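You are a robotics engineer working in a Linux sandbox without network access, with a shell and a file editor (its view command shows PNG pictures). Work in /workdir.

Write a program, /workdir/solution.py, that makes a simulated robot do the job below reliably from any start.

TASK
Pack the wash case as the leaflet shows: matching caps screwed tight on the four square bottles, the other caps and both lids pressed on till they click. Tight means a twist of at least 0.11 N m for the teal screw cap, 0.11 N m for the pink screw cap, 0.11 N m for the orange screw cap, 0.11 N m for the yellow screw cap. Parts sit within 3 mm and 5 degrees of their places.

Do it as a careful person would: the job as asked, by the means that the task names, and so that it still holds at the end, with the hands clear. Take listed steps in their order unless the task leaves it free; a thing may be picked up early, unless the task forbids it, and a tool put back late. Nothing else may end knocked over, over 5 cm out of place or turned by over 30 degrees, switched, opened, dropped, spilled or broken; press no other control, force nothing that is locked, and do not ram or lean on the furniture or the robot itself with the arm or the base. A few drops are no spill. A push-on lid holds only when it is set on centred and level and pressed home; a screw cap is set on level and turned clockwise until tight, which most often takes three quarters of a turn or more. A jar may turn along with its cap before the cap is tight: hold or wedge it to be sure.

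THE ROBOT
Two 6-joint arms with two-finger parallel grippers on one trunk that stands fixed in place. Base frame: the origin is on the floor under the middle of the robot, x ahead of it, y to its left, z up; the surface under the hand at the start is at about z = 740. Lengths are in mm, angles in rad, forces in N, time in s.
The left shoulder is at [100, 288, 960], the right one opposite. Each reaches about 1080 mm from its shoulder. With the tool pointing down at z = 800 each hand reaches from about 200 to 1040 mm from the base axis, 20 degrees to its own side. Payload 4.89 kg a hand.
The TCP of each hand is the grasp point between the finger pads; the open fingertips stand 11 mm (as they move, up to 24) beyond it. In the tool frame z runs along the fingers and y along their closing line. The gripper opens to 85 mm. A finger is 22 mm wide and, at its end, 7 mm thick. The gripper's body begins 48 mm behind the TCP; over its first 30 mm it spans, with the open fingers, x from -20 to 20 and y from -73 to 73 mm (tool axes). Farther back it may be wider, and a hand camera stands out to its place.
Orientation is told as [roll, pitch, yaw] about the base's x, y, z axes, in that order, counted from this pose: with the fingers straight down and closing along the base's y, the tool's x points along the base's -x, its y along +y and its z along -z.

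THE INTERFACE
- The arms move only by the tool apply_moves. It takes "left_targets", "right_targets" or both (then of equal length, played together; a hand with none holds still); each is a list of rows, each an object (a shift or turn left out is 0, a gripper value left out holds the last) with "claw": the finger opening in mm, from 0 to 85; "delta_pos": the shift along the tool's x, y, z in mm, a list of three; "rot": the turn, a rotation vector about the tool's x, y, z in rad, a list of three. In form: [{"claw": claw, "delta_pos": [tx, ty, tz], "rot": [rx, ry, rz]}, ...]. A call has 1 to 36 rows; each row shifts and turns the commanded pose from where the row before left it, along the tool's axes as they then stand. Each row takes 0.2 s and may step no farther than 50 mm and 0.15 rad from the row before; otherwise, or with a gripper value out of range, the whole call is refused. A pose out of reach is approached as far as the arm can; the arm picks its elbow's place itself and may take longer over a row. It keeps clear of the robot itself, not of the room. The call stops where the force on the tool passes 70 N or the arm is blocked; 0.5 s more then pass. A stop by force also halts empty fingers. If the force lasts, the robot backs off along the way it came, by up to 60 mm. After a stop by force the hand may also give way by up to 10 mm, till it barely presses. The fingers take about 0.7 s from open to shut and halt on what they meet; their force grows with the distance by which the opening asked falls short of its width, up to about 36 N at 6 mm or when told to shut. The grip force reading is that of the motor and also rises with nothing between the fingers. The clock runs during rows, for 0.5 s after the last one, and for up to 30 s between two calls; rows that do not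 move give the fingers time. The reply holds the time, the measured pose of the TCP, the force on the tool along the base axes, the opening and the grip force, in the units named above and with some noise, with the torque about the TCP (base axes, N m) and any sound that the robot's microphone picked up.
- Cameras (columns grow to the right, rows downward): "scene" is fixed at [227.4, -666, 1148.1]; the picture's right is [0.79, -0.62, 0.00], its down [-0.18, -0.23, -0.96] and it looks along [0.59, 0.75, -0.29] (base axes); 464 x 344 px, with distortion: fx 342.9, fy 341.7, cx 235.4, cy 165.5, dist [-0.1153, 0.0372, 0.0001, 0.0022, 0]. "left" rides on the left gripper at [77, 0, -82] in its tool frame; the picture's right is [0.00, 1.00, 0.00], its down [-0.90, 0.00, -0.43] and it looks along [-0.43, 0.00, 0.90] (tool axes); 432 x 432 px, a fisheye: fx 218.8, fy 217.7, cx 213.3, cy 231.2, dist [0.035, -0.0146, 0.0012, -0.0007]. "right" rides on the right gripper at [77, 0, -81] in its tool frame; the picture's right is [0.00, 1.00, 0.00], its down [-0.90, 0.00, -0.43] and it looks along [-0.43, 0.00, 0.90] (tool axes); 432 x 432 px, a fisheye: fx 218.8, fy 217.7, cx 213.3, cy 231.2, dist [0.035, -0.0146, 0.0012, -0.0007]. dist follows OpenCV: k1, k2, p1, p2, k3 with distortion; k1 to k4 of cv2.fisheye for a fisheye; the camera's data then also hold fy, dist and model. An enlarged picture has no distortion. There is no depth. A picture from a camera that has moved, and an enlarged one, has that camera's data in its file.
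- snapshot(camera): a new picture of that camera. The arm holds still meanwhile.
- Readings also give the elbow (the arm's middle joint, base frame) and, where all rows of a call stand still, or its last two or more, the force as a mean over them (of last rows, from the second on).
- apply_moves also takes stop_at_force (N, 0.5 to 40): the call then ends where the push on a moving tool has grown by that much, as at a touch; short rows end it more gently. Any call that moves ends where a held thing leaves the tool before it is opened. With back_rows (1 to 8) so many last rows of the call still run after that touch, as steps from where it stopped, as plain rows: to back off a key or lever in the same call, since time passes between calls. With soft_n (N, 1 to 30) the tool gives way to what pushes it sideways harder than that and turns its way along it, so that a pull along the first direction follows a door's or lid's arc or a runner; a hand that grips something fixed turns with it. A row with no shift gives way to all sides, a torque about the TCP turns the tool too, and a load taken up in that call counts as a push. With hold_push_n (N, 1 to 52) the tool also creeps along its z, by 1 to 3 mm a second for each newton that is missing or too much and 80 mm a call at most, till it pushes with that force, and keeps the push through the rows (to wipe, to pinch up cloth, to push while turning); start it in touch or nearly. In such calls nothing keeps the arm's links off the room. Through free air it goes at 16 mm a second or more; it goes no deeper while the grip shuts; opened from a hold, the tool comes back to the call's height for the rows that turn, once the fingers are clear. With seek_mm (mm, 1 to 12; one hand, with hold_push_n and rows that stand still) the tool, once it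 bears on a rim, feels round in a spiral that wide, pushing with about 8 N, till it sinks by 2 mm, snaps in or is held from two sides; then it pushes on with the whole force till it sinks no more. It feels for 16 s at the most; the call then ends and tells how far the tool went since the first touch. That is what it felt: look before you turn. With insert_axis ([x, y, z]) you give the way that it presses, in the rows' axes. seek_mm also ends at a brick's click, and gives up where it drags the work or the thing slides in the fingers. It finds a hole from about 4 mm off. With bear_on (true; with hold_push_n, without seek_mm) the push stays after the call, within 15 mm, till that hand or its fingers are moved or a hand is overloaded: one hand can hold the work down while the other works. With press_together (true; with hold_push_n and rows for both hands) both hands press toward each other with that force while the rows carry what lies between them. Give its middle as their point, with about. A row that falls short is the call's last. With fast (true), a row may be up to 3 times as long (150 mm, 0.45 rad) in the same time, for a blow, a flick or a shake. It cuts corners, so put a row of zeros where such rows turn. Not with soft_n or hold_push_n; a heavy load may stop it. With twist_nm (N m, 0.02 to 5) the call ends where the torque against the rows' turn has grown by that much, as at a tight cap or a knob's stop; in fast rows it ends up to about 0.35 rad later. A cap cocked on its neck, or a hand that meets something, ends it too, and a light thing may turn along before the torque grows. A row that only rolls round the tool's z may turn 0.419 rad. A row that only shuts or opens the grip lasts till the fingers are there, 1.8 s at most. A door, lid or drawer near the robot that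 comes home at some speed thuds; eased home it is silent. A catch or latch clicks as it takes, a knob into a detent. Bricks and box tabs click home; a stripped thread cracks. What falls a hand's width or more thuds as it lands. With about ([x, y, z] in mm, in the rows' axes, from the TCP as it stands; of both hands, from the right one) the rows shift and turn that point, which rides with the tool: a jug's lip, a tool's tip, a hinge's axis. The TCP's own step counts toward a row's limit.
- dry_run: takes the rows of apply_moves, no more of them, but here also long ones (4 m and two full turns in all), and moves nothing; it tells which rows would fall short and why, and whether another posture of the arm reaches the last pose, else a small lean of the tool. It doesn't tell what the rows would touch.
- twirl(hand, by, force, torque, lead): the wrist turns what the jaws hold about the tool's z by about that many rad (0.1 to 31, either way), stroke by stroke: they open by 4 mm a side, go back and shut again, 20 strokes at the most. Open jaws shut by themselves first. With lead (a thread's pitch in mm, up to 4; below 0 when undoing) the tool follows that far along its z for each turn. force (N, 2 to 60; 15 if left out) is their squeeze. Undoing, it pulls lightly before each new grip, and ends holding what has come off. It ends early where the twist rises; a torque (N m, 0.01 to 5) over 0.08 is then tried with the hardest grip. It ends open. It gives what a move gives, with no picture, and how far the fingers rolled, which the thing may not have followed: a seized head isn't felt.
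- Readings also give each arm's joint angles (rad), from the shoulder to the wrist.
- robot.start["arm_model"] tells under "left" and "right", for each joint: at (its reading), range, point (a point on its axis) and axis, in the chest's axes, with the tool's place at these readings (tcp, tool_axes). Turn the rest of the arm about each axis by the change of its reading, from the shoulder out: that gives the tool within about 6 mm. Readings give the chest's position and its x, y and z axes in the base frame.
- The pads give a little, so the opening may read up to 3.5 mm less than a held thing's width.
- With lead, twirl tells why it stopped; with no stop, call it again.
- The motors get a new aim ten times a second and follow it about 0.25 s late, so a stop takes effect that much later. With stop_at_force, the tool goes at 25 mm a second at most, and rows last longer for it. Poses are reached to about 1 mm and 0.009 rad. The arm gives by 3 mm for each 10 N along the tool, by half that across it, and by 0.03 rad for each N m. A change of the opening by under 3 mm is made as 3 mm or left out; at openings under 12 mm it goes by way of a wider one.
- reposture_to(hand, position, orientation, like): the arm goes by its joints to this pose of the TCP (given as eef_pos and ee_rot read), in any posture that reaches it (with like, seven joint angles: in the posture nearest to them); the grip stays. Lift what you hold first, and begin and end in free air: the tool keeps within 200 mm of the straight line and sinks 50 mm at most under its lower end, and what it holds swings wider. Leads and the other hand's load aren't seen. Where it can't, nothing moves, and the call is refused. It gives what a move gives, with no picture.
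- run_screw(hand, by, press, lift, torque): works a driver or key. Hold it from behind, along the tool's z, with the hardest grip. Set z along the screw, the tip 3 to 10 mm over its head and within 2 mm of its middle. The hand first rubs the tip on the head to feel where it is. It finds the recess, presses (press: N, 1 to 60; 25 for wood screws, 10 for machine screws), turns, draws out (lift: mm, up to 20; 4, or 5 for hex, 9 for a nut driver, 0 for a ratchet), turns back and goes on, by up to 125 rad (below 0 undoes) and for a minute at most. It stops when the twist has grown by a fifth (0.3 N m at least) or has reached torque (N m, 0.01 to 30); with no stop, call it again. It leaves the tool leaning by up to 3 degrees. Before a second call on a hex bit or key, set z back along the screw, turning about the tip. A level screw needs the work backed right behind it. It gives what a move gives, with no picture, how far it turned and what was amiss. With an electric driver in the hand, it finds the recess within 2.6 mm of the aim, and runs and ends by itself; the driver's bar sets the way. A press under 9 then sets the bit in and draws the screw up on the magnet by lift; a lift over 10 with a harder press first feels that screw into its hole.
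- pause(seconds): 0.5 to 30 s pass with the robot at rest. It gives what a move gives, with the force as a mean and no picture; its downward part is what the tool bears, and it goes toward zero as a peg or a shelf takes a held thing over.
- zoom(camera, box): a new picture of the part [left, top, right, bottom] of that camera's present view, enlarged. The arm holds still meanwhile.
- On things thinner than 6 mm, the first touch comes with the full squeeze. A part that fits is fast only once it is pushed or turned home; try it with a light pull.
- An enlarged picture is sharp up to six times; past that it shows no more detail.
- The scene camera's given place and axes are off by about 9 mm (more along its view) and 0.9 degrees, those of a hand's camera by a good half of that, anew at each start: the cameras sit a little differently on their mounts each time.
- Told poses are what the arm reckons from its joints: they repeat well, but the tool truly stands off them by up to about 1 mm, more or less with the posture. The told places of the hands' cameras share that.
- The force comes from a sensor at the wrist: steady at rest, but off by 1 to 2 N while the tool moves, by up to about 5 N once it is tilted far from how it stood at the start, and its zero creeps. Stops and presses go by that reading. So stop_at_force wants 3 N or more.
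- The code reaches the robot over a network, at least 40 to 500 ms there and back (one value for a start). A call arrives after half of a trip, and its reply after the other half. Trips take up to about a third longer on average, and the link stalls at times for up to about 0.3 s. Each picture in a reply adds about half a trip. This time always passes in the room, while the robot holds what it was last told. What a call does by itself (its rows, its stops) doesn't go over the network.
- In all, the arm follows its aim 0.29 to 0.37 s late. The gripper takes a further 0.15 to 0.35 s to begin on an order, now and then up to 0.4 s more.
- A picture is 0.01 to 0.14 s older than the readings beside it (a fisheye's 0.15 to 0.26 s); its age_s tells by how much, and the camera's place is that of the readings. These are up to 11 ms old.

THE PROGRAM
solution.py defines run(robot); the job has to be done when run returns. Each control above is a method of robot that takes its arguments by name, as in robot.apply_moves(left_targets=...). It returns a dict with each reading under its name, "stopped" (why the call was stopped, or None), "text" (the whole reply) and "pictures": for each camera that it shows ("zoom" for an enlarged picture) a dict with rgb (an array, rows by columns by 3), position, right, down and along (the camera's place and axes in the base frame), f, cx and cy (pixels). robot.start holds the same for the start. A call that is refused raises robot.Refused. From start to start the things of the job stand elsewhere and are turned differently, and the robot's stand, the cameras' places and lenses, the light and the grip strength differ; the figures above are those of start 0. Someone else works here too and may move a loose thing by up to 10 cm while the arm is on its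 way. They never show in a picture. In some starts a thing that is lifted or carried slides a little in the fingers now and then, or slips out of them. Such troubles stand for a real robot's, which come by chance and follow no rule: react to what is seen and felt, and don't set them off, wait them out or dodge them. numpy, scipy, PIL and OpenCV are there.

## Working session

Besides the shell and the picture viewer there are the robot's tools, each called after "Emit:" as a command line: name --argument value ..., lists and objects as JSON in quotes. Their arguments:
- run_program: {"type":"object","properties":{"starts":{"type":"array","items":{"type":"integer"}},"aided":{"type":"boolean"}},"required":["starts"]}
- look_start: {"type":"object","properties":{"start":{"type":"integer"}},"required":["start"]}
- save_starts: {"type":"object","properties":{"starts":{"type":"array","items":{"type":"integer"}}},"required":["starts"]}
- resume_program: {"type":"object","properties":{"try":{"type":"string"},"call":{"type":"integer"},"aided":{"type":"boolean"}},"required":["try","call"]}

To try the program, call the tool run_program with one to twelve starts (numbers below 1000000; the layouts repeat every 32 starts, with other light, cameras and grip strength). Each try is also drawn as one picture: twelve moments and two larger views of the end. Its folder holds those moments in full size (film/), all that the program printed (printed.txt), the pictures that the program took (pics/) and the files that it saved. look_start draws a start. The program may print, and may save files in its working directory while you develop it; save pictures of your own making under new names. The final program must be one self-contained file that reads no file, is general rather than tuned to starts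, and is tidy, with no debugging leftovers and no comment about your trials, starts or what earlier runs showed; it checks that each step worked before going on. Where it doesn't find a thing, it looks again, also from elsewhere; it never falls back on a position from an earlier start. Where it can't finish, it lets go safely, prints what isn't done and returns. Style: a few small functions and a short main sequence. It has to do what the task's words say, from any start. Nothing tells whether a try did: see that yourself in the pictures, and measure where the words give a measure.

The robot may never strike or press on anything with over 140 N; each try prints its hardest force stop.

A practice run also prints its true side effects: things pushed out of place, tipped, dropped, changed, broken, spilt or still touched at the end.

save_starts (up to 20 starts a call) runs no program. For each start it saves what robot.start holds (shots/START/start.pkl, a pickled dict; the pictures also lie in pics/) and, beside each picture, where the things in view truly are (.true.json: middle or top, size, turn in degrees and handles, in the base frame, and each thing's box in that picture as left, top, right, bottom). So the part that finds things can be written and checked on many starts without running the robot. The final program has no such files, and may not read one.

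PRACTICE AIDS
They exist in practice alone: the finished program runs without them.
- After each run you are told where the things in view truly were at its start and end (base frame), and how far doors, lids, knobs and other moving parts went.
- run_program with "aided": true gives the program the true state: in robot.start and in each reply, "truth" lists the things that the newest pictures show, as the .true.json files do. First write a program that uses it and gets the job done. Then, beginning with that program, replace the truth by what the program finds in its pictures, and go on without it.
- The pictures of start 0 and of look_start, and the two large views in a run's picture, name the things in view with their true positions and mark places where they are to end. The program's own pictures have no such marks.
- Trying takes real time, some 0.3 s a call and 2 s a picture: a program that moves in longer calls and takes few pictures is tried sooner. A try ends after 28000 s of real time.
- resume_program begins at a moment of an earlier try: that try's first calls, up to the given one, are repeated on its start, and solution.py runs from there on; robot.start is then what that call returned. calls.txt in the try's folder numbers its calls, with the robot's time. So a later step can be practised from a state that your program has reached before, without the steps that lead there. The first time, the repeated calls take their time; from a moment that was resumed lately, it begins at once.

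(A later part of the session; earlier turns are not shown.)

View /workdir/runs/032_start206/film.png

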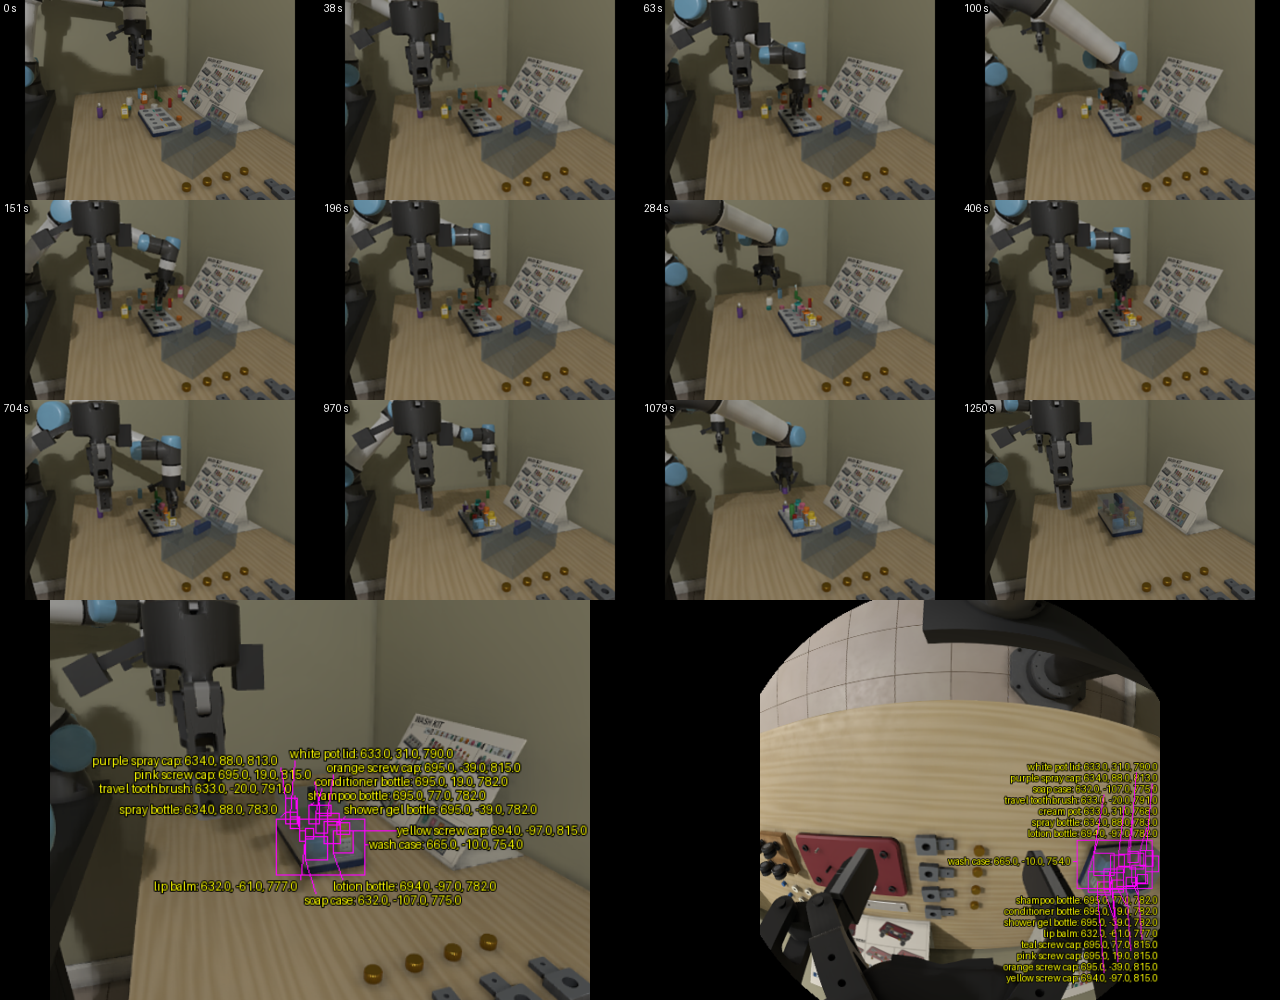

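```bash
cd /workdir; cat > t43.py <<'E'
import sys, glob, json, numpy as np, cv2
from PIL import Image, ImageDraw
runs=sorted(glob.glob(f'runs/{sys.argv[1]}_start*'))
tiles=[]
for r in runs:
    f=sorted(glob.glob(r+'/film/*.png'))[-1]
    im=Image.open(f).convert('RGB')
    a=np.float32(im); w,h=im.size
    # crop round the table middle
    t=im.crop((int(w*.38),int(h*.38),int(w*.85),int(h*.82))).resize((420,300),Image.LANCZOS)
    t=Image.fromarray(np.uint8(np.clip(np.float32(t)*150/np.float32(t).mean()*0.8,0,255)))
    ImageDraw.Draw(t).text((4,4),r[-8:],fill=(255,255,0))
    tiles.append(t)
M=Image.new('RGB',(420*4,300*3))
for i,t in enumerate(tiles): M.paste(t,(420*(i%4),300*(i//4)))
M.save('v/end.png')
print(im.size)
E
python3 t43.py 032; ls runs/032_start207/pics | tail -24 | tr '\n' ' '
```

```text
(640, 400)
494_zoom.json 494_zoom.png 496_zoom.json 496_zoom.png 515_zoom.json 515_zoom.png 518_zoom.json 518_zoom.png 522_zoom.json 522_zoom.png 525_zoom.json 525_zoom.png 527_zoom.json 527_zoom.png 545_zoom.json 545_zoom.png 548_zoom.json 548_zoom.png 552_zoom.json 552_zoom.png 555_zoom.json 555_zoom.png 557_zoom.json 557_zoom.png 
```

View /workdir/v/end.png

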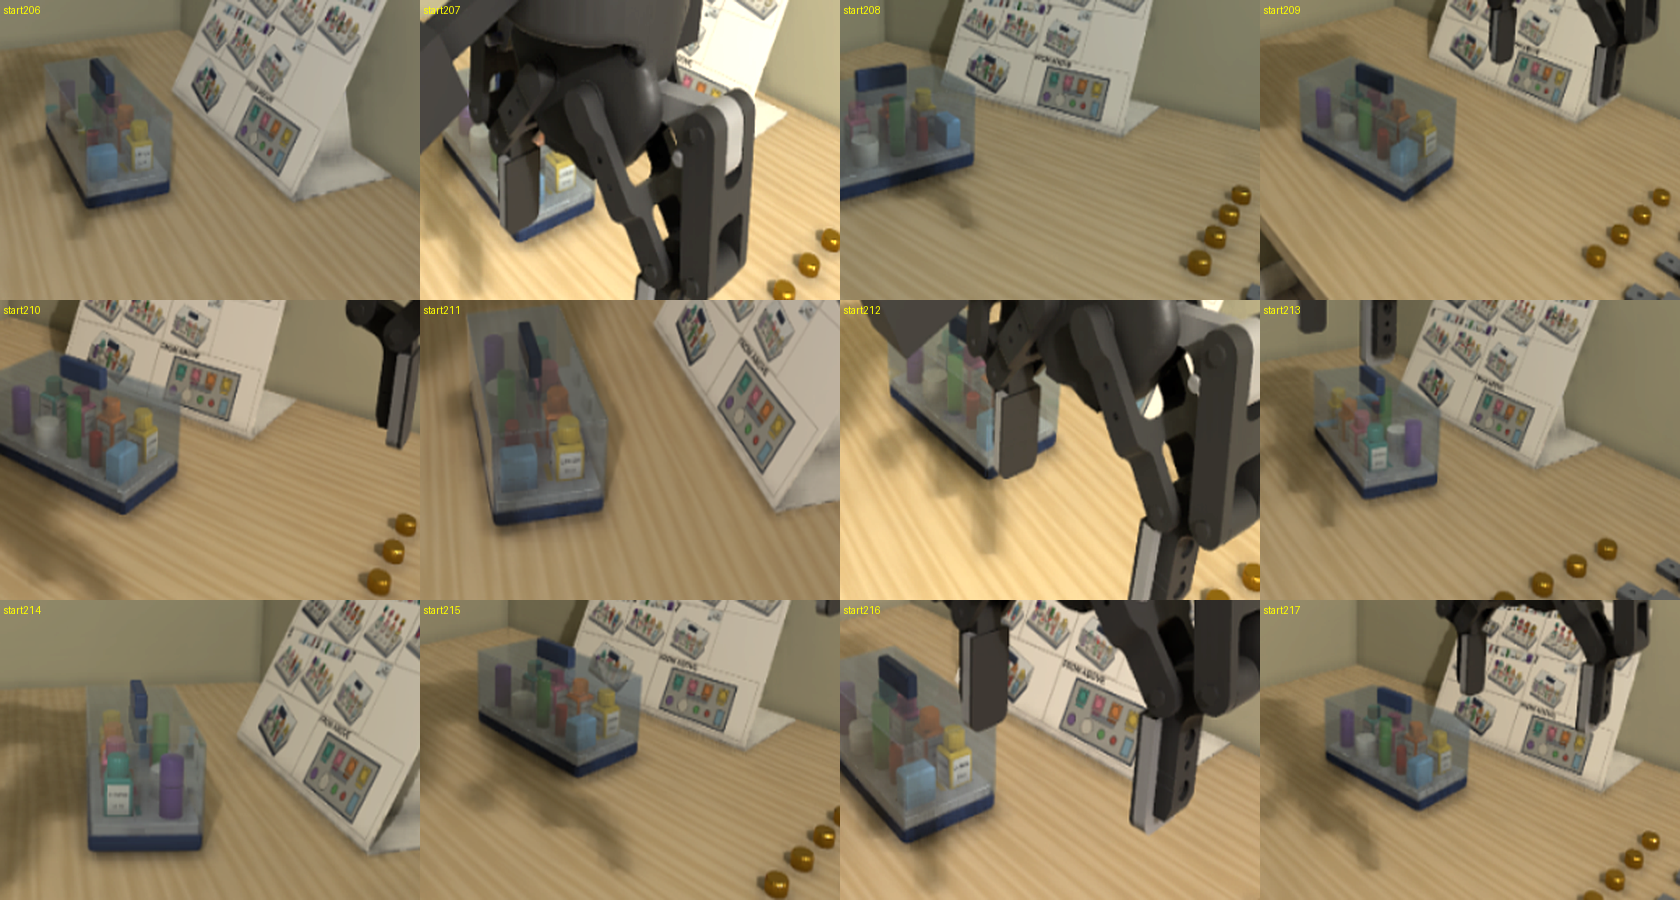

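```bash
cd /workdir; cat > t44.py <<'E'
import numpy as np
# case x y yaw | 4 bottles x y yaw | spray pot brush balm x y | soap x y yaw   (true end poses as reported)
D='''206 665 -10 -90 695 77 87 695 19 -3 695 -39 177 694 -97 -3 634 88 633 31 633 -20 632 -61 632 -107 -91
207 696 -52 -97 736 31 -99 729 -27 -100 722 -85 -100 714 -142 170 677 49 670 -7 663 -58 657 -100 652 -144 -98
208 592 19 -19 520 76 -22 575 57 -22 629 37 68 684 18 -112 489 21 542 3 591 -15 631 -30 672 -44 -19
209 566 -55 -81 581 35 -173 591 -22 -83 600 -79 97 609 -137 7 518 37 528 -19 535 -70 542 -111 549 -157 99
210 764 40 -92 796 127 87 795 69 -94 793 11 -4 791 -47 176 734 139 732 83 732 31 730 -11 730 -56 -91
211 626 -56 -91 657 30 -93 656 -28 -93 655 -86 177 654 -143 86 596 43 595 -14 594 -65 593 -108 592 -152 89
212 681 32 -84 703 122 3 708 64 93 714 6 -177 720 -52 -87 640 126 646 71 651 20 655 -22 659 -68 95
213 722 -43 80 678 -124 79 687 -67 168 697 -9 78 707 48 -12 737 -145 747 -90 756 -38 762 2 770 47 -100
214 753 5 82 712 -78 -100 720 -20 80 727 37 170 735 95 80 772 -96 780 -41 786 11 792 52 798 97 82
215 734 88 -93 768 173 -5 765 115 -5 762 57 -5 759 -1 -95 707 187 705 132 702 80 699 37 697 -8 -93
216 660 4 -95 697 88 -5 692 30 175 687 -28 -7 681 -86 84 638 105 631 48 627 -3 622 -46 619 -90 85
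217 764 -10 -90 795 77 -93 794 19 -92 794 -39 178 794 -97 87 732 88 733 32 733 -21 732 -63 733 -108 -90'''
P=np.array([(-87,30),(-29,30),(29,30),(87,30),(-98,-32),(-42,-32),(10,-32),(52,-32),(97,-32)])
for l in D.split('\n'):
    v=list(map(float,l.split())); s,cx,cy,a=v[:4]; b=np.reshape(v[4:16],(4,3)); r=np.reshape(v[16:24],(4,2)); so=v[24:]
    xy=np.vstack([b[:,:2],r,so[:2]]); t=np.radians(a); R=np.array([[np.cos(t),-np.sin(t)],[np.sin(t),np.cos(t)]])
    e=np.linalg.norm((xy-(cx,cy))@R-P,axis=1)
    turn=np.r_[(b[:,2]-a+45)%90-45,(so[2]-a+90)%180-90]
    print(int(s),'worst offset %.1f mm'%e.max(),'turns',turn)
E
python3 t44.py
python3 - <<'E'
# the last close pictures of the green cap and of the lid
import glob, numpy as np
from PIL import Image, ImageDraw
runs=sorted(glob.glob('/workdir/runs/032_start*'))
M=Image.new('RGB',(280*6,280*4))
for i,r in enumerate(runs):
    z=sorted(glob.glob(r+'/pics/*_zoom.png'))
    for j,f in enumerate((z[-2],z[-1])):
        t=Image.open(f).convert('RGB').resize((280,280)); ImageDraw.Draw(t).text((3,3),r[-3:],fill=(255,255,0))
        k=2*i+j; M.paste(t,(280*(k%6),280*(k//6)))
M.save('/workdir/v/a.png')
E
```

```text
206 worst offset 1.4 mm turns [-3. -3. -3. -3. -1.]
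207 worst offset 1.2 mm turns [-2. -3. -3. -3. -1.]
208 worst offset 1.8 mm turns [-3. -3. -3. -3.  0.]
209 worst offset 1.3 mm turns [-2. -2. -2. -2.  0.]
210 worst offset 1.5 mm turns [-1. -2. -2. -2.  1.]
211 worst offset 0.7 mm turns [-2. -2. -2. -3.  0.]
212 worst offset 1.5 mm turns [-3. -3. -3. -3. -1.]
213 worst offset 1.0 mm turns [-1. -2. -2. -2.  0.]
214 worst offset 1.3 mm turns [-2. -2. -2. -2.  0.]
215 worst offset 0.8 mm turns [-2. -2. -2. -2.  0.]
216 worst offset 1.9 mm turns [ 0.  0. -2. -1.  0.]
217 worst offset 1.4 mm turns [-3. -2. -2. -3.  0.]
```

View /workdir/v/a.png

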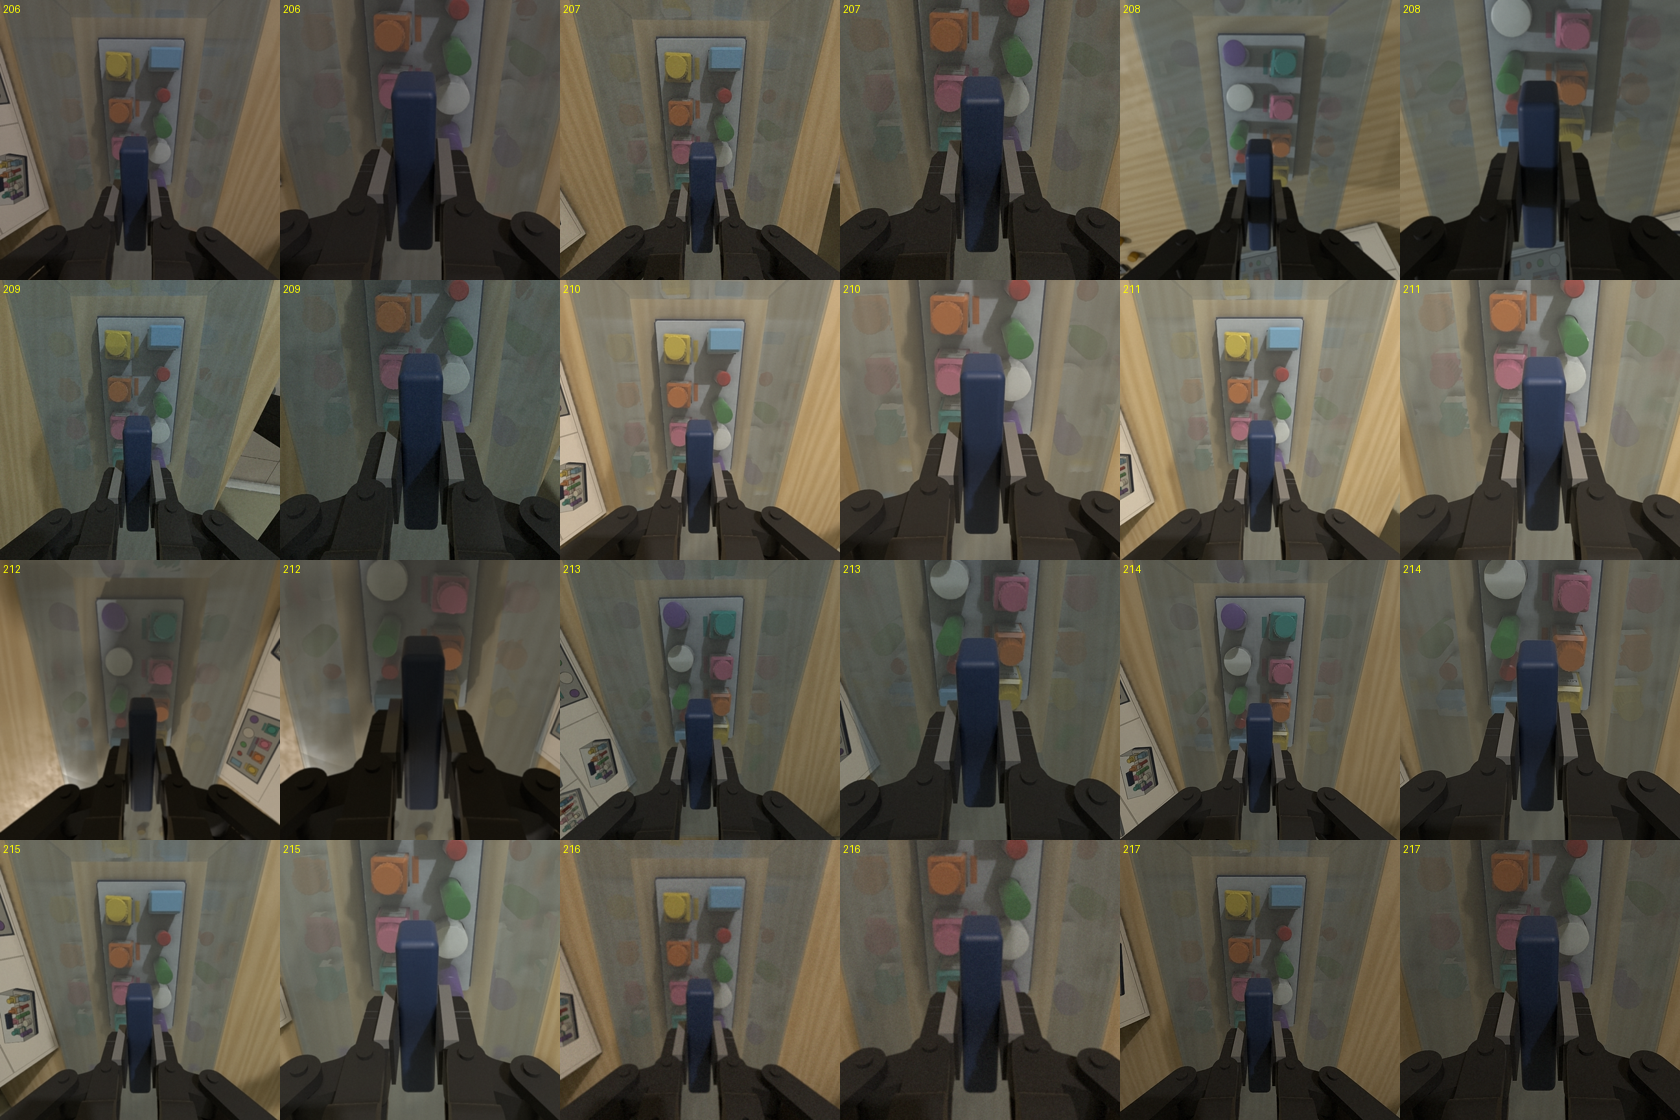

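Emit:
run_program --starts '[218,219,220,221,222,223,224,225,226,227]' --aided false

```text
start 218: the program ran to its end; ended at 1361 s after 558 calls; force stops 0; side effects: none; picture: runs/033_start218/film.png
truly, at the start (base frame, mm): wash case middle [582.0, -14.0, 754.0], turned 176.0 degrees; shampoo bottle middle [572.0, 327.0, 776.0], turned -160.0 degrees; conditioner bottle middle [813.0, 305.0, 776.0], turned 72.0 degrees; shower gel bottle middle [644.0, 364.0, 776.0], turned 169.0 degrees; lotion bottle middle [657.0, 114.0, 776.0], turned 123.0 degrees; spray bottle middle [771.0, 180.0, 777.0], turned -145.0 degrees; cream pot middle [451.0, 119.0, 762.0], turned -165.0 degrees; travel toothbrush middle [702.0, 260.0, 785.0], turned -108.0 degrees; lip balm middle [752.0, 425.0, 771.0], turned 170.0 degrees; soap case middle [584.0, 403.0, 769.0], turned 29.0 degrees; teal screw cap middle [729.0, 127.0, 749.0], turned 74.0 degrees; pink screw cap middle [751.0, 329.0, 749.0], turned 47.0 degrees; orange screw cap middle [639.0, 240.0, 749.0], turned -50.0 degrees; yellow screw cap middle [852.0, 392.0, 749.0], turned -15.0 degrees; purple spray cap middle [837.0, -44.0, 753.0], turned 90.0 degrees; white pot lid middle [790.0, 97.0, 747.0], turned -102.0 degrees
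truly, at the end (base frame, mm): wash case middle [580.0, -14.0, 754.0], turned 176.0 degrees; shampoo bottle middle [665.0, -49.0, 782.0], turned 175.0 degrees; conditioner bottle middle [607.0, -45.0, 782.0], turned 84.0 degrees; shower gel bottle middle [549.0, -42.0, 782.0], turned 174.0 degrees; lotion bottle middle [491.0, -38.0, 782.0], turned 84.0 degrees; spray bottle middle [680.0, 12.0, 783.0], turned 92.0 degrees; cream pot middle [624.0, 15.0, 768.0], turned 176.0 degrees; travel toothbrush middle [572.0, 18.0, 791.0], turned 175.0 degrees; lip balm middle [530.0, 22.0, 777.0], turned 59.0 degrees; soap case middle [485.0, 24.0, 775.0], turned -4.0 degrees; teal screw cap middle [665.0, -49.0, 815.0], turned 27.0 degrees; pink screw cap middle [607.0, -45.0, 815.0], turned 11.0 degrees; orange screw cap middle [549.0, -42.0, 815.0], turned -127.0 degrees; yellow screw cap middle [491.0, -38.0, 815.0], turned -51.0 degrees; purple spray cap middle [680.0, 12.0, 813.0], turned 102.0 degrees; white pot lid middle [624.0, 15.0, 790.0], turned -58.0 degrees
lip balm: the part slipped out of the fingers
The wash case is packed.

start 219: the program ran to its end; ended at 1493 s after 615 calls; force stops 0; side effects: none; picture: runs/033_start219/film.png
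truly, at the start (base frame, mm): wash case middle [792.0, -7.0, 754.0], turned -89.0 degrees; shampoo bottle middle [615.0, 239.0, 776.0], turned 22.0 degrees; conditioner bottle middle [707.0, 223.0, 776.0], turned -40.0 degrees; shower gel bottle middle [629.0, 87.0, 776.0], turned 6.0 degrees; lotion bottle middle [873.0, 195.0, 776.0], turned 37.0 degrees; spray bottle middle [741.0, 409.0, 777.0], turned -45.0 degrees; cream pot middle [731.0, 309.0, 762.0], turned 129.0 degrees; travel toothbrush middle [834.0, 349.0, 785.0], turned -98.0 degrees; lip balm middle [797.0, 252.0, 771.0], turned 66.0 degrees; soap case middle [883.0, 451.0, 769.0], turned 87.0 degrees; teal screw cap middle [580.0, -97.0, 749.0], turned 6.0 degrees; pink screw cap middle [884.0, 285.0, 749.0], turned -27.0 degrees; orange screw cap middle [654.0, -8.0, 749.0], turned 128.0 degrees; yellow screw cap middle [936.0, 183.0, 749.0], turned -79.0 degrees; purple spray cap middle [926.0, -85.0, 753.0], turned -24.0 degrees; white pot lid middle [928.0, -3.0, 747.0], turned -173.0 degrees
truly, at the end (base frame, mm): wash case middle [792.0, -7.0, 754.0], turned -89.0 degrees; shampoo bottle middle [821.0, 80.0, 782.0], turned -2.0 degrees; conditioner bottle middle [821.0, 22.0, 782.0], turned -92.0 degrees; shower gel bottle middle [822.0, -36.0, 782.0], turned 88.0 degrees; lotion bottle middle [823.0, -94.0, 782.0], turned -2.0 degrees; spray bottle middle [759.0, 90.0, 783.0], turned 120.0 degrees; cream pot middle [759.0, 34.0, 768.0], turned 83.0 degrees; travel toothbrush middle [760.0, -18.0, 791.0], turned -111.0 degrees; lip balm middle [760.0, -60.0, 777.0], turned 127.0 degrees; soap case middle [761.0, -105.0, 775.0], turned 91.0 degrees; teal screw cap middle [821.0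, 80.0, 815.0], turned 25.0 degrees; pink screw cap middle [821.0, 22.0, 815.0], turned -66.0 degrees; orange screw cap middle [822.0, -36.0, 815.0], turned 98.0 degrees; yellow screw cap middle [823.0, -94.0, 815.0], turned 130.0 degrees; purple spray cap middle [759.0, 90.0, 813.0], turned 113.0 degrees; white pot lid middle [759.0, 34.0, 790.0], turned -51.0 degrees
teal screw cap: it is not where it was seen
The wash case is packed.

start 220: the program ran to its end; ended at 1297 s after 612 calls; force stops 0; side effects: none; picture: runs/033_start220/film.png
truly, at the start (base frame, mm): wash case middle [753.0, 39.0, 754.0], turned -93.0 degrees; shampoo bottle middle [697.0, 337.0, 776.0], turned 172.0 degrees; conditioner bottle middle [682.0, 408.0, 776.0], turned -128.0 degrees; shower gel bottle middle [758.0, 475.0, 776.0], turned -132.0 degrees; lotion bottle middle [588.0, 200.0, 776.0], turned 69.0 degrees; spray bottle middle [961.0, 479.0, 777.0], turned 177.0 degrees; cream pot middle [781.0, 323.0, 762.0], turned -47.0 degrees; travel toothbrush middle [964.0, 240.0, 785.0], turned -105.0 degrees; lip balm middle [867.0, 97.0, 771.0], turned 10.0 degrees; soap case middle [600.0, 286.0, 769.0], turned -30.0 degrees; teal screw cap middle [925.0, 370.0, 749.0], turned 120.0 degrees; pink screw cap middle [861.0, 308.0, 749.0], turned -93.0 degrees; orange screw cap middle [898.0, 232.0, 749.0], turned -165.0 degrees; yellow screw cap middle [938.0, -43.0, 749.0], turned -177.0 degrees; purple spray cap middle [865.0, -36.0, 753.0], turned -52.0 degrees; white pot lid middle [904.0, 175.0, 747.0], turned -1.0 degrees
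truly, at the end (base frame, mm): wash case middle [753.0, 39.0, 754.0], turned -93.0 degrees; shampoo bottle middle [787.0, 125.0, 782.0], turned 84.0 degrees; conditioner bottle middle [784.0, 67.0, 782.0], turned 84.0 degrees; shower gel bottle middle [781.0, 9.0, 782.0], turned -5.0 degrees; lotion bottle middle [778.0, -49.0, 782.0], turned 85.0 degrees; spray bottle middle [726.0, 138.0, 783.0], turned 60.0 degrees; cream pot middle [723.0, 83.0, 768.0], turned -96.0 degrees; travel toothbrush middle [720.0, 32.0, 791.0], turned -49.0 degrees; lip balm middle [717.0, -10.0, 777.0], turned -82.0 degrees; soap case middle [716.0, -56.0, 775.0], turned -93.0 degrees; teal screw cap middle [787.0, 125.0, 815.0], turned 59.0 degrees; pink screw cap middle [784.0, 67.0, 815.0], turned -157.0 degrees; orange screw cap middle [781.0, 9.0, 815.0], turned 175.0 degrees; yellow screw cap middle [778.0, -49.0, 815.0], turned 27.0 degrees; purple spray cap middle [726.0, 138.0, 813.0], turned -12.0 degrees; white pot lid middle [723.0, 83.0, 790.0], turned -65.0 degrees
spray bottle: the part slipped out of the fingers
green tube cap: the part slipped out of the fingers
The wash case is packed.

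start 221: the program ran to its end; ended at 1064 s after 497 calls; force stops 0; side effects: none; picture: runs/033_start221/film.png
truly, at the start (base frame, mm): wash case middle [551.0, -40.0, 754.0], turned 10.0 degrees; shampoo bottle middle [697.0, 306.0, 776.0], turned -24.0 degrees; conditioner bottle middle [648.0, 405.0, 776.0], turned 50.0 degrees; shower gel bottle middle [765.0, 191.0, 776.0], turned 90.0 degrees; lotion bottle middle [808.0, 276.0, 776.0], turned 7.0 degrees; spray bottle middle [675.0, 479.0, 777.0], turned 35.0 degrees; cream pot middle [668.0, 117.0, 762.0], turned -6.0 degrees; travel toothbrush middle [879.0, 244.0, 785.0], turned -105.0 degrees; lip balm middle [501.0, 113.0, 771.0], turned -40.0 degrees; soap case middle [631.0, 289.0, 769.0], turned 117.0 degrees; teal screw cap middle [524.0, 236.0, 749.0], turned 102.0 degrees; pink screw cap middle [539.0, 310.0, 749.0], turned -33.0 degrees; orange screw cap middle [730.0, -84.0, 749.0], turned 158.0 degrees; yellow screw cap middle [790.0, 110.0, 749.0], turned -46.0 degrees; purple spray cap middle [728.0, -137.0, 753.0], turned 23.0 degrees; white pot lid middle [767.0, 10.0, 747.0], turned 4.0 degrees
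truly, at the end (base frame, mm): wash case middle [551.0, -39.0, 754.0], turned 9.0 degrees; shampoo bottle middle [460.0, -23.0, 782.0], turned -83.0 degrees; conditioner bottle middle [517.0, -14.0, 782.0], turned 97.0 degrees; shower gel bottle middle [574.0, -4.0, 782.0], turned 97.0 degrees; lotion bottle middle [632.0, 5.0, 782.0], turned 7.0 degrees; spray bottle middle [459.0, -87.0, 783.0], turned 77.0 degrees; cream pot middle [514.0, -77.0, 768.0], turned -26.0 degrees; travel toothbrush middle [566.0, -69.0, 791.0], turned -169.0 degrees; lip balm middle [606.0, -61.0, 777.0], turned -47.0 degrees; soap case middle [652.0, -54.0, 775.0], turned 10.0 degrees; teal screw cap middle [460.0, -23.0, 815.0], turned 80.0 degrees; pink screw cap middle [517.0, -14.0, 815.0], turned -55.0 degrees; orange screw cap middle [574.0, -4.0, 815.0], turned 121.0 degrees; yellow screw cap middle [632.0, 5.0, 815.0], turned -54.0 degrees; purple spray cap middle [459.0, -87.0, 813.0], turned 53.0 degrees; white pot lid middle [514.0, -77.0, 790.0], turned 28.0 degrees
The wash case is packed.

start 222: the program ran to its end; ended at 1151 s after 567 calls; force stops 0; side effects: none; picture: runs/033_start222/film.png
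truly, at the start (base frame, mm): wash case middle [765.0, 40.0, 754.0], turned -90.0 degrees; shampoo bottle middle [566.0, 140.0, 776.0], turned -7.0 degrees; conditioner bottle middle [481.0, 401.0, 776.0], turned -133.0 degrees; shower gel bottle middle [685.0, 203.0, 776.0], turned 5.0 degrees; lotion bottle middle [1004.0, 415.0, 776.0], turned -18.0 degrees; spray bottle middle [931.0, 284.0, 777.0], turned -106.0 degrees; cream pot middle [684.0, 492.0, 762.0], turned -54.0 degrees; travel toothbrush middle [802.0, 361.0, 785.0], turned -69.0 degrees; lip balm middle [627.0, 299.0, 771.0], turned 23.0 degrees; soap case middle [912.0, 7.0, 769.0], turned -156.0 degrees; teal screw cap middle [973.0, 356.0, 749.0], turned 26.0 degrees; pink screw cap middle [607.0, 19.0, 749.0], turned 128.0 degrees; orange screw cap middle [916.0, -123.0, 749.0], turned 89.0 degrees; yellow screw cap middle [754.0, 290.0, 749.0], turned 76.0 degrees; purple spray cap middle [922.0, 78.0, 753.0], turned -136.0 degrees; white pot lid middle [643.0, 121.0, 747.0], turned -4.0 degrees
truly, at the end (base frame, mm): wash case middle [766.0, 40.0, 754.0], turned -90.0 degrees; shampoo bottle middle [795.0, 127.0, 782.0], turned 1.0 degrees; conditioner bottle middle [796.0, 70.0, 782.0], turned 90.0 degrees; shower gel bottle middle [797.0, 12.0, 782.0], turned -90.0 degrees; lotion bottle middle [797.0, -46.0, 782.0], turned -90.0 degrees; spray bottle middle [931.0, 284.0, 777.0], turned -106.0 degrees; cream pot middle [684.0, 492.0, 762.0], turned -54.0 degrees; travel toothbrush middle [802.0, 361.0, 785.0], turned -69.0 degrees; lip balm middle [627.0, 299.0, 771.0], turned 23.0 degrees; soap case middle [912.0, 7.0, 769.0], turned -156.0 degrees; teal screw cap middle [974.0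, 287.0, 749.0], turned 25.0 degrees; pink screw cap middle [607.0, 19.0, 749.0], turned 128.0 degrees; orange screw cap middle [916.0, -123.0, 749.0], turned 89.0 degrees; yellow screw cap middle [754.0, 290.0, 749.0], turned 76.0 degrees; purple spray cap middle [922.0, 78.0, 753.0], turned -136.0 degrees; white pot lid middle [643.0, 121.0, 747.0], turned -4.0 degrees
teal screw cap: it is not where it was seen
teal screw cap: it is not where it was seen
teal screw cap: it is not where it was seen
teal screw cap: it is not where it was seen
teal screw cap: it is not where it was seen
teal screw cap: it is not where it was seen
teal screw cap: it is not where it was seen
teal screw cap: it is not where it was seen
teal screw cap: it is not where it was seen
teal screw cap: it is not where it was seen
teal screw cap: it is not where it was seen
teal screw cap: it is not where it was seen
Not done: teal screw cap, pink screw cap, orange screw cap, yellow screw cap, toothbrush, cream pot, spray bottle, soap case, lip balm, green tube cap, white pot lid, purple spray cap, clear lid

start 223: the program ran to its end; ended at 1685 s after 624 calls; force stops 0; side effects: none; picture: runs/033_start223/film.png
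truly, at the start (base frame, mm): wash case middle [593.0, 36.0, 754.0], turned -88.0 degrees; shampoo bottle middle [423.0, 96.0, 776.0], turned 76.0 degrees; conditioner bottle middle [550.0, 411.0, 776.0], turned 140.0 degrees; shower gel bottle middle [534.0, 240.0, 776.0], turned -162.0 degrees; lotion bottle middle [493.0, 520.0, 776.0], turned -101.0 degrees; spray bottle middle [454.0, 186.0, 777.0], turned -46.0 degrees; cream pot middle [610.0, 259.0, 762.0], turned -44.0 degrees; travel toothbrush middle [683.0, 364.0, 785.0], turned -122.0 degrees; lip balm middle [718.0, 198.0, 771.0], turned -70.0 degrees; soap case middle [675.0, 438.0, 769.0], turned -56.0 degrees; teal screw cap middle [824.0, 368.0, 749.0], turned -116.0 degrees; pink screw cap middle [738.0, 277.0, 749.0], turned -39.0 degrees; orange screw cap middle [468.0, -68.0, 749.0], turned 6.0 degrees; yellow screw cap middle [581.0, 344.0, 749.0], turned 165.0 degrees; purple spray cap middle [752.0, -216.0, 753.0], turned -103.0 degrees; white pot lid middle [764.0, 97.0, 747.0], turned -136.0 degrees
truly, at the end (base frame, mm): wash case middle [592.0, 36.0, 754.0], turned -88.0 degrees; shampoo bottle middle [619.0, 124.0, 782.0], turned 89.0 degrees; conditioner bottle middle [621.0, 66.0, 782.0], turned 0.0 degrees; shower gel bottle middle [623.0, 8.0, 782.0], turned 89.0 degrees; lotion bottle middle [625.0, -50.0, 782.0], turned -90.0 degrees; spray bottle middle [557.0, 133.0, 783.0], turned -66.0 degrees; cream pot middle [559.0, 77.0, 768.0], turned -179.0 degrees; travel toothbrush middle [560.0, 25.0, 791.0], turned -126.0 degrees; lip balm middle [562.0, -16.0, 777.0], turned 171.0 degrees; soap case middle [563.0, -62.0, 775.0], turned 92.0 degrees; teal screw cap middle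 [619.0, 124.0, 815.0], turned -159.0 degrees; pink screw cap middle [621.0, 66.0, 815.0], turned -130.0 degrees; orange screw cap middle [623.0, 8.0, 815.0], turned 31.0 degrees; yellow screw cap middle [625.0, -50.0, 815.0], turned 106.0 degrees; purple spray cap middle [557.0, 133.0, 813.0], turned 153.0 degrees; white pot lid middle [559.0, 77.0, 790.0], turned -178.0 degrees
toothbrush: the part slipped out of the fingers
toothbrush: the part slipped out of the fingers
soap case: the part slipped out of the fingers
The wash case is packed.

start 224: the program ran to its end; ended at 1211 s after 556 calls; force stops 0; side effects: none; picture: runs/033_start224/film.png
truly, at the start (base frame, mm): wash case middle [770.0, 41.0, 754.0], turned -85.0 degrees; shampoo bottle middle [747.0, 236.0, 776.0], turned -94.0 degrees; conditioner bottle middle [858.0, 436.0, 776.0], turned -79.0 degrees; shower gel bottle middle [653.0, 83.0, 776.0], turned 69.0 degrees; lotion bottle middle [679.0, 336.0, 776.0], turned 0.0 degrees; spray bottle middle [802.0, 504.0, 777.0], turned -87.0 degrees; cream pot middle [874.0, 305.0, 762.0], turned -91.0 degrees; travel toothbrush middle [920.0, 358.0, 785.0], turned -109.0 degrees; lip balm middle [891.0, 84.0, 771.0], turned -154.0 degrees; soap case middle [772.0, 409.0, 769.0], turned -7.0 degrees; teal screw cap middle [890.0, 144.0, 749.0], turned 14.0 degrees; pink screw cap middle [544.0, 100.0, 749.0], turned -57.0 degrees; orange screw cap middle [946.0, 286.0, 749.0], turned 130.0 degrees; yellow screw cap middle [1016.0, 310.0, 749.0], turned -65.0 degrees; purple spray cap middle [891.0, 12.0, 753.0], turned 125.0 degrees; white pot lid middle [935.0, -100.0, 747.0], turned 39.0 degrees
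truly, at the end (base frame, mm): wash case middle [770.0, 41.0, 754.0], turned -85.0 degrees; shampoo bottle middle [792.0, 131.0, 782.0], turned -87.0 degrees; conditioner bottle middle [797.0, 73.0, 782.0], turned -177.0 degrees; shower gel bottle middle [803.0, 15.0, 782.0], turned 3.0 degrees; lotion bottle middle [808.0, -43.0, 782.0], turned -87.0 degrees; spray bottle middle [730.0, 136.0, 783.0], turned 127.0 degrees; cream pot middle [735.0, 80.0, 768.0], turned -131.0 degrees; travel toothbrush middle [740.0, 28.0, 791.0], turned -119.0 degrees; lip balm middle [743.0, -14.0, 777.0], turned -74.0 degrees; soap case middle [748.0, -59.0, 775.0], turned -85.0 degrees; teal screw cap middle [792.0, 131.0, 815.0], turned 2.0 degrees; pink screw cap middle [797.0, 73.0, 815.0], turned -98.0 degrees; orange screw cap middle [803.0, 15.0, 815.0], turned 103.0 degrees; yellow screw cap middle [808.0, -43.0, 815.0], turned 132.0 degrees; purple spray cap middle [730.0, 136.0, 813.0], turned -66.0 degrees; white pot lid middle [735.0, 80.0, 790.0], turned -162.0 degrees
The wash case is packed.

start 225: the program ran to its end; ended at 1521 s after 599 calls; force stops 0; side effects: none; picture: runs/033_start225/film.png
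truly, at the start (base frame, mm): wash case middle [672.0, 83.0, 754.0], turned -173.0 degrees; shampoo bottle middle [667.0, 391.0, 776.0], turned -8.0 degrees; conditioner bottle middle [801.0, 368.0, 776.0], turned 2.0 degrees; shower gel bottle middle [670.0, 317.0, 776.0], turned 145.0 degrees; lotion bottle middle [881.0, 153.0, 776.0], turned 0.0 degrees; spray bottle middle [646.0, 227.0, 777.0], turned 35.0 degrees; cream pot middle [915.0, -14.0, 762.0], turned 58.0 degrees; travel toothbrush middle [924.0, 240.0, 785.0], turned -122.0 degrees; lip balm middle [781.0, 274.0, 771.0], turned 139.0 degrees; soap case middle [999.0, 354.0, 769.0], turned -138.0 degrees; teal screw cap middle [730.0, -148.0, 749.0], turned -14.0 degrees; pink screw cap middle [685.0, -68.0, 749.0], turned -146.0 degrees; orange screw cap middle [844.0, -89.0, 749.0], turned 177.0 degrees; yellow screw cap middle [810.0, -170.0, 749.0], turned -175.0 degrees; purple spray cap middle [910.0, -99.0, 753.0], turned 54.0 degrees; white pot lid middle [919.0, 84.0, 747.0], turned 41.0 degrees
truly, at the end (base frame, mm): wash case middle [672.0, 82.0, 754.0], turned -173.0 degrees; shampoo bottle middle [762.0, 64.0, 782.0], turned 5.0 degrees; conditioner bottle middle [704.0, 56.0, 782.0], turned 5.0 degrees; shower gel bottle middle [647.0, 49.0, 782.0], turned -175.0 degrees; lotion bottle middle [589.0, 41.0, 782.0], turned 5.0 degrees; spray bottle middle [766.0, 127.0, 783.0], turned 88.0 degrees; cream pot middle [709.0, 119.0, 768.0], turned -24.0 degrees; travel toothbrush middle [658.0, 112.0, 791.0], turned 172.0 degrees; lip balm middle [616.0, 108.0, 777.0], turned 132.0 degrees; soap case middle [572.0, 101.0, 775.0], turned -173.0 degrees; teal screw cap middle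 [762.0, 64.0, 815.0], turned -9.0 degrees; pink screw cap middle [704.0, 56.0, 815.0], turned -151.0 degrees; orange screw cap middle [647.0, 49.0, 815.0], turned -175.0 degrees; yellow screw cap middle [589.0, 41.0, 815.0], turned -155.0 degrees; purple spray cap middle [766.0, 127.0, 813.0], turned -158.0 degrees; white pot lid middle [709.0, 119.0, 790.0], turned -10.0 degrees
pink screw cap: it is not where it was seen
The wash case is packed.

start 226: the program ran to its end; ended at 1225 s after 558 calls; force stops 0; side effects: none; picture: runs/033_start226/film.png
truly, at the start (base frame, mm): wash case middle [765.0, -12.0, 754.0], turned -90.0 degrees; shampoo bottle middle [707.0, 303.0, 776.0], turned 96.0 degrees; conditioner bottle middle [580.0, 125.0, 776.0], turned -44.0 degrees; shower gel bottle middle [673.0, 194.0, 776.0], turned -138.0 degrees; lotion bottle middle [538.0, 276.0, 776.0], turned 7.0 degrees; spray bottle middle [886.0, 239.0, 777.0], turned -123.0 degrees; cream pot middle [809.0, 278.0, 762.0], turned -166.0 degrees; travel toothbrush middle [1008.0, 229.0, 785.0], turned -98.0 degrees; lip balm middle [610.0, 410.0, 771.0], turned -50.0 degrees; soap case middle [618.0, -81.0, 769.0], turned 49.0 degrees; teal screw cap middle [842.0, 171.0, 749.0], turned 114.0 degrees; pink screw cap middle [877.0, 340.0, 749.0], turned -5.0 degrees; orange screw cap middle [790.0, 154.0, 749.0], turned 94.0 degrees; yellow screw cap middle [1086.0, 254.0, 749.0], turned -110.0 degrees; purple spray cap middle [892.0, 89.0, 753.0], turned -5.0 degrees; white pot lid middle [932.0, -72.0, 747.0], turned -43.0 degrees
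truly, at the end (base frame, mm): wash case middle [765.0, -10.0, 754.0], turned -94.0 degrees; shampoo bottle middle [800.0, 75.0, 782.0], turned 86.0 degrees; conditioner bottle middle [797.0, 17.0, 782.0], turned -95.0 degrees; shower gel bottle middle [793.0, -41.0, 782.0], turned -96.0 degrees; lotion bottle middle [789.0, -99.0, 782.0], turned 84.0 degrees; spray bottle middle [740.0, 89.0, 783.0], turned -173.0 degrees; cream pot middle [735.0, 33.0, 768.0], turned -128.0 degrees; travel toothbrush middle [732.0, -19.0, 791.0], turned 92.0 degrees; lip balm middle [729.0, -61.0, 777.0], turned -128.0 degrees; soap case middle [726.0, -105.0, 775.0], turned 87.0 degrees; teal screw cap middle [800.0, 75.0, 815.0], turned 38.0 degrees; pink screw cap middle [797.0, 17.0, 815.0], turned -68.0 degrees; orange screw cap middle [793.0, -41.0, 815.0], turned 105.0 degrees; yellow screw cap middle [789.0, -99.0, 815.0], turned 127.0 degrees; purple spray cap middle [740.0, 89.0, 813.0], turned -53.0 degrees; white pot lid middle [735.0, 33.0, 790.0], turned 104.0 degrees
The wash case is packed.

start 227: the program ran to its end; ended at 1325 s after 584 calls; force stops 0; side effects: none; picture: runs/033_start227/film.png
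truly, at the start (base frame, mm): wash case middle [597.0, -9.0, 754.0], turned -149.0 degrees; shampoo bottle middle [627.0, 187.0, 776.0], turned -125.0 degrees; conditioner bottle middle [824.0, 99.0, 776.0], turned 26.0 degrees; shower gel bottle middle [797.0, 34.0, 776.0], turned -29.0 degrees; lotion bottle middle [695.0, 319.0, 776.0], turned 67.0 degrees; spray bottle middle [559.0, 292.0, 777.0], turned -40.0 degrees; cream pot middle [613.0, 417.0, 762.0], turned -28.0 degrees; travel toothbrush middle [894.0, 280.0, 785.0], turned -75.0 degrees; lip balm middle [881.0, 152.0, 771.0], turned 117.0 degrees; soap case middle [793.0, -94.0, 769.0], turned -151.0 degrees; teal screw cap middle [756.0, 233.0, 749.0], turned 114.0 degrees; pink screw cap middle [754.0, 457.0, 749.0], turned -171.0 degrees; orange screw cap middle [719.0, -179.0, 749.0], turned 140.0 degrees; yellow screw cap middle [834.0, 171.0, 749.0], turned -175.0 degrees; purple spray cap middle [890.0, 95.0, 753.0], turned -156.0 degrees; white pot lid middle [888.0, -65.0, 747.0], turned 140.0 degrees
truly, at the end (base frame, mm): wash case middle [597.0, -9.0, 754.0], turned -149.0 degrees; shampoo bottle middle [687.0, 10.0, 782.0], turned -152.0 degrees; conditioner bottle middle [637.0, -20.0, 782.0], turned 28.0 degrees; shower gel bottle middle [587.0, -50.0, 782.0], turned 28.0 degrees; lotion bottle middle [538.0, -79.0, 782.0], turned 118.0 degrees; spray bottle middle [664.0, 68.0, 783.0], turned 36.0 degrees; cream pot middle [617.0, 40.0, 768.0], turned 108.0 degrees; travel toothbrush middle [571.0, 13.0, 791.0], turned -121.0 degrees; lip balm middle [535.0, -8.0, 777.0], turned 134.0 degrees; soap case middle [497.0, -31.0, 775.0], turned -149.0 degrees; teal screw cap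 middle [687.0, 10.0, 815.0], turned 113.0 degrees; pink screw cap middle [637.0, -20.0, 815.0], turned -142.0 degrees; orange screw cap middle [587.0, -50.0, 815.0], turned -145.0 degrees; yellow screw cap middle [538.0, -79.0, 815.0], turned -162.0 degrees; purple spray cap middle [664.0, 68.0, 813.0], turned -138.0 degrees; white pot lid middle [617.0, 40.0, 790.0], turned -32.0 degrees
clear lid: the part slipped out of the fingers
clear lid: it is not where it was seen
The wash case is packed.
```

```bash
cd /workdir
python3 - <<'E'
import glob, numpy as np
from PIL import Image, ImageDraw
z=sorted(glob.glob('/workdir/runs/033_start222/pics/*_zoom.png'))
z=z[-14:]
M=Image.new('RGB',(240*7,240*2))
for k,f in enumerate(z):
    t=Image.open(f).convert('RGB').resize((240,240)); ImageDraw.Draw(t).text((3,3),f.split('/')[-1],fill=(255,255,0))
    M.paste(t,(240*(k%7),240*(k//7)))
M.save('/workdir/v/a.png')
E
ls runs/033_start222/pics/*.png | xargs -n1 basename | sed 's/.png//' | tr '\n' ' ' | cut -c400-1500; cat runs/033_start222/pics/$(ls runs/033_start222/pics | grep left.json | tail -1)
```

```text
om 141_zoom 142_zoom 145_zoom 148_zoom 152_zoom 156_zoom 158_zoom 165_zoom 166_zoom 168_zoom 172_zoom 177_right 180_right 182_right 184_right 187_left 190_left 192_left 194_left 196_left 198_left 200_left 202_left 205_zoom 207_zoom 209_zoom 212_zoom 215_zoom 221_right 223_right 225_right 227_right 230_left 232_left 235_left 237_left 239_left 241_left 243_left 245_left 248_zoom 250_zoom 252_zoom 254_zoom 258_zoom 263_right 265_right 268_right 270_right 273_left 275_left 277_left 279_left 281_left 283_left 286_left 288_left 290_zoom 292_zoom 294_zoom 297_zoom 300_zoom 305_right 308_right 310_right 312_right 315_left 317_left 319_left 321_left 323_left 325_left 328_zoom 330_zoom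 332_zoom 334_zoom 337_zoom 343_right 345_right 347_right 349_right 352_left 354_left 356_left 358_left 360_left 363_left 365_left 367_left 369_zoom 371_zoom 373_zoom 375_zoom 379_zoom 384_right 386_right 388_right 390_right 393_left 395_left 398_left 400_left 402_left 404_left 406_left 408_left 410_zoom 412_zoom 414_zoom 417_zoom 420_zoom 425_right 427_right 429_right 431_right 434_left 436_left 439_left 441_left
{"position": [798.9, 502.0, 1031.0], "right": [1.0, -0.0004, -0.0016], "down": [0.0004, -0.9024, 0.4308], "along": [-0.0017, -0.4308, -0.9024], "f": 218.8, "cx": 213.3, "cy": 231.2, "fy": 217.7, "dist": [0.035, -0.0146, 0.0012, -0.0007], "model": "fisheye", "age_s": 0.242}
```

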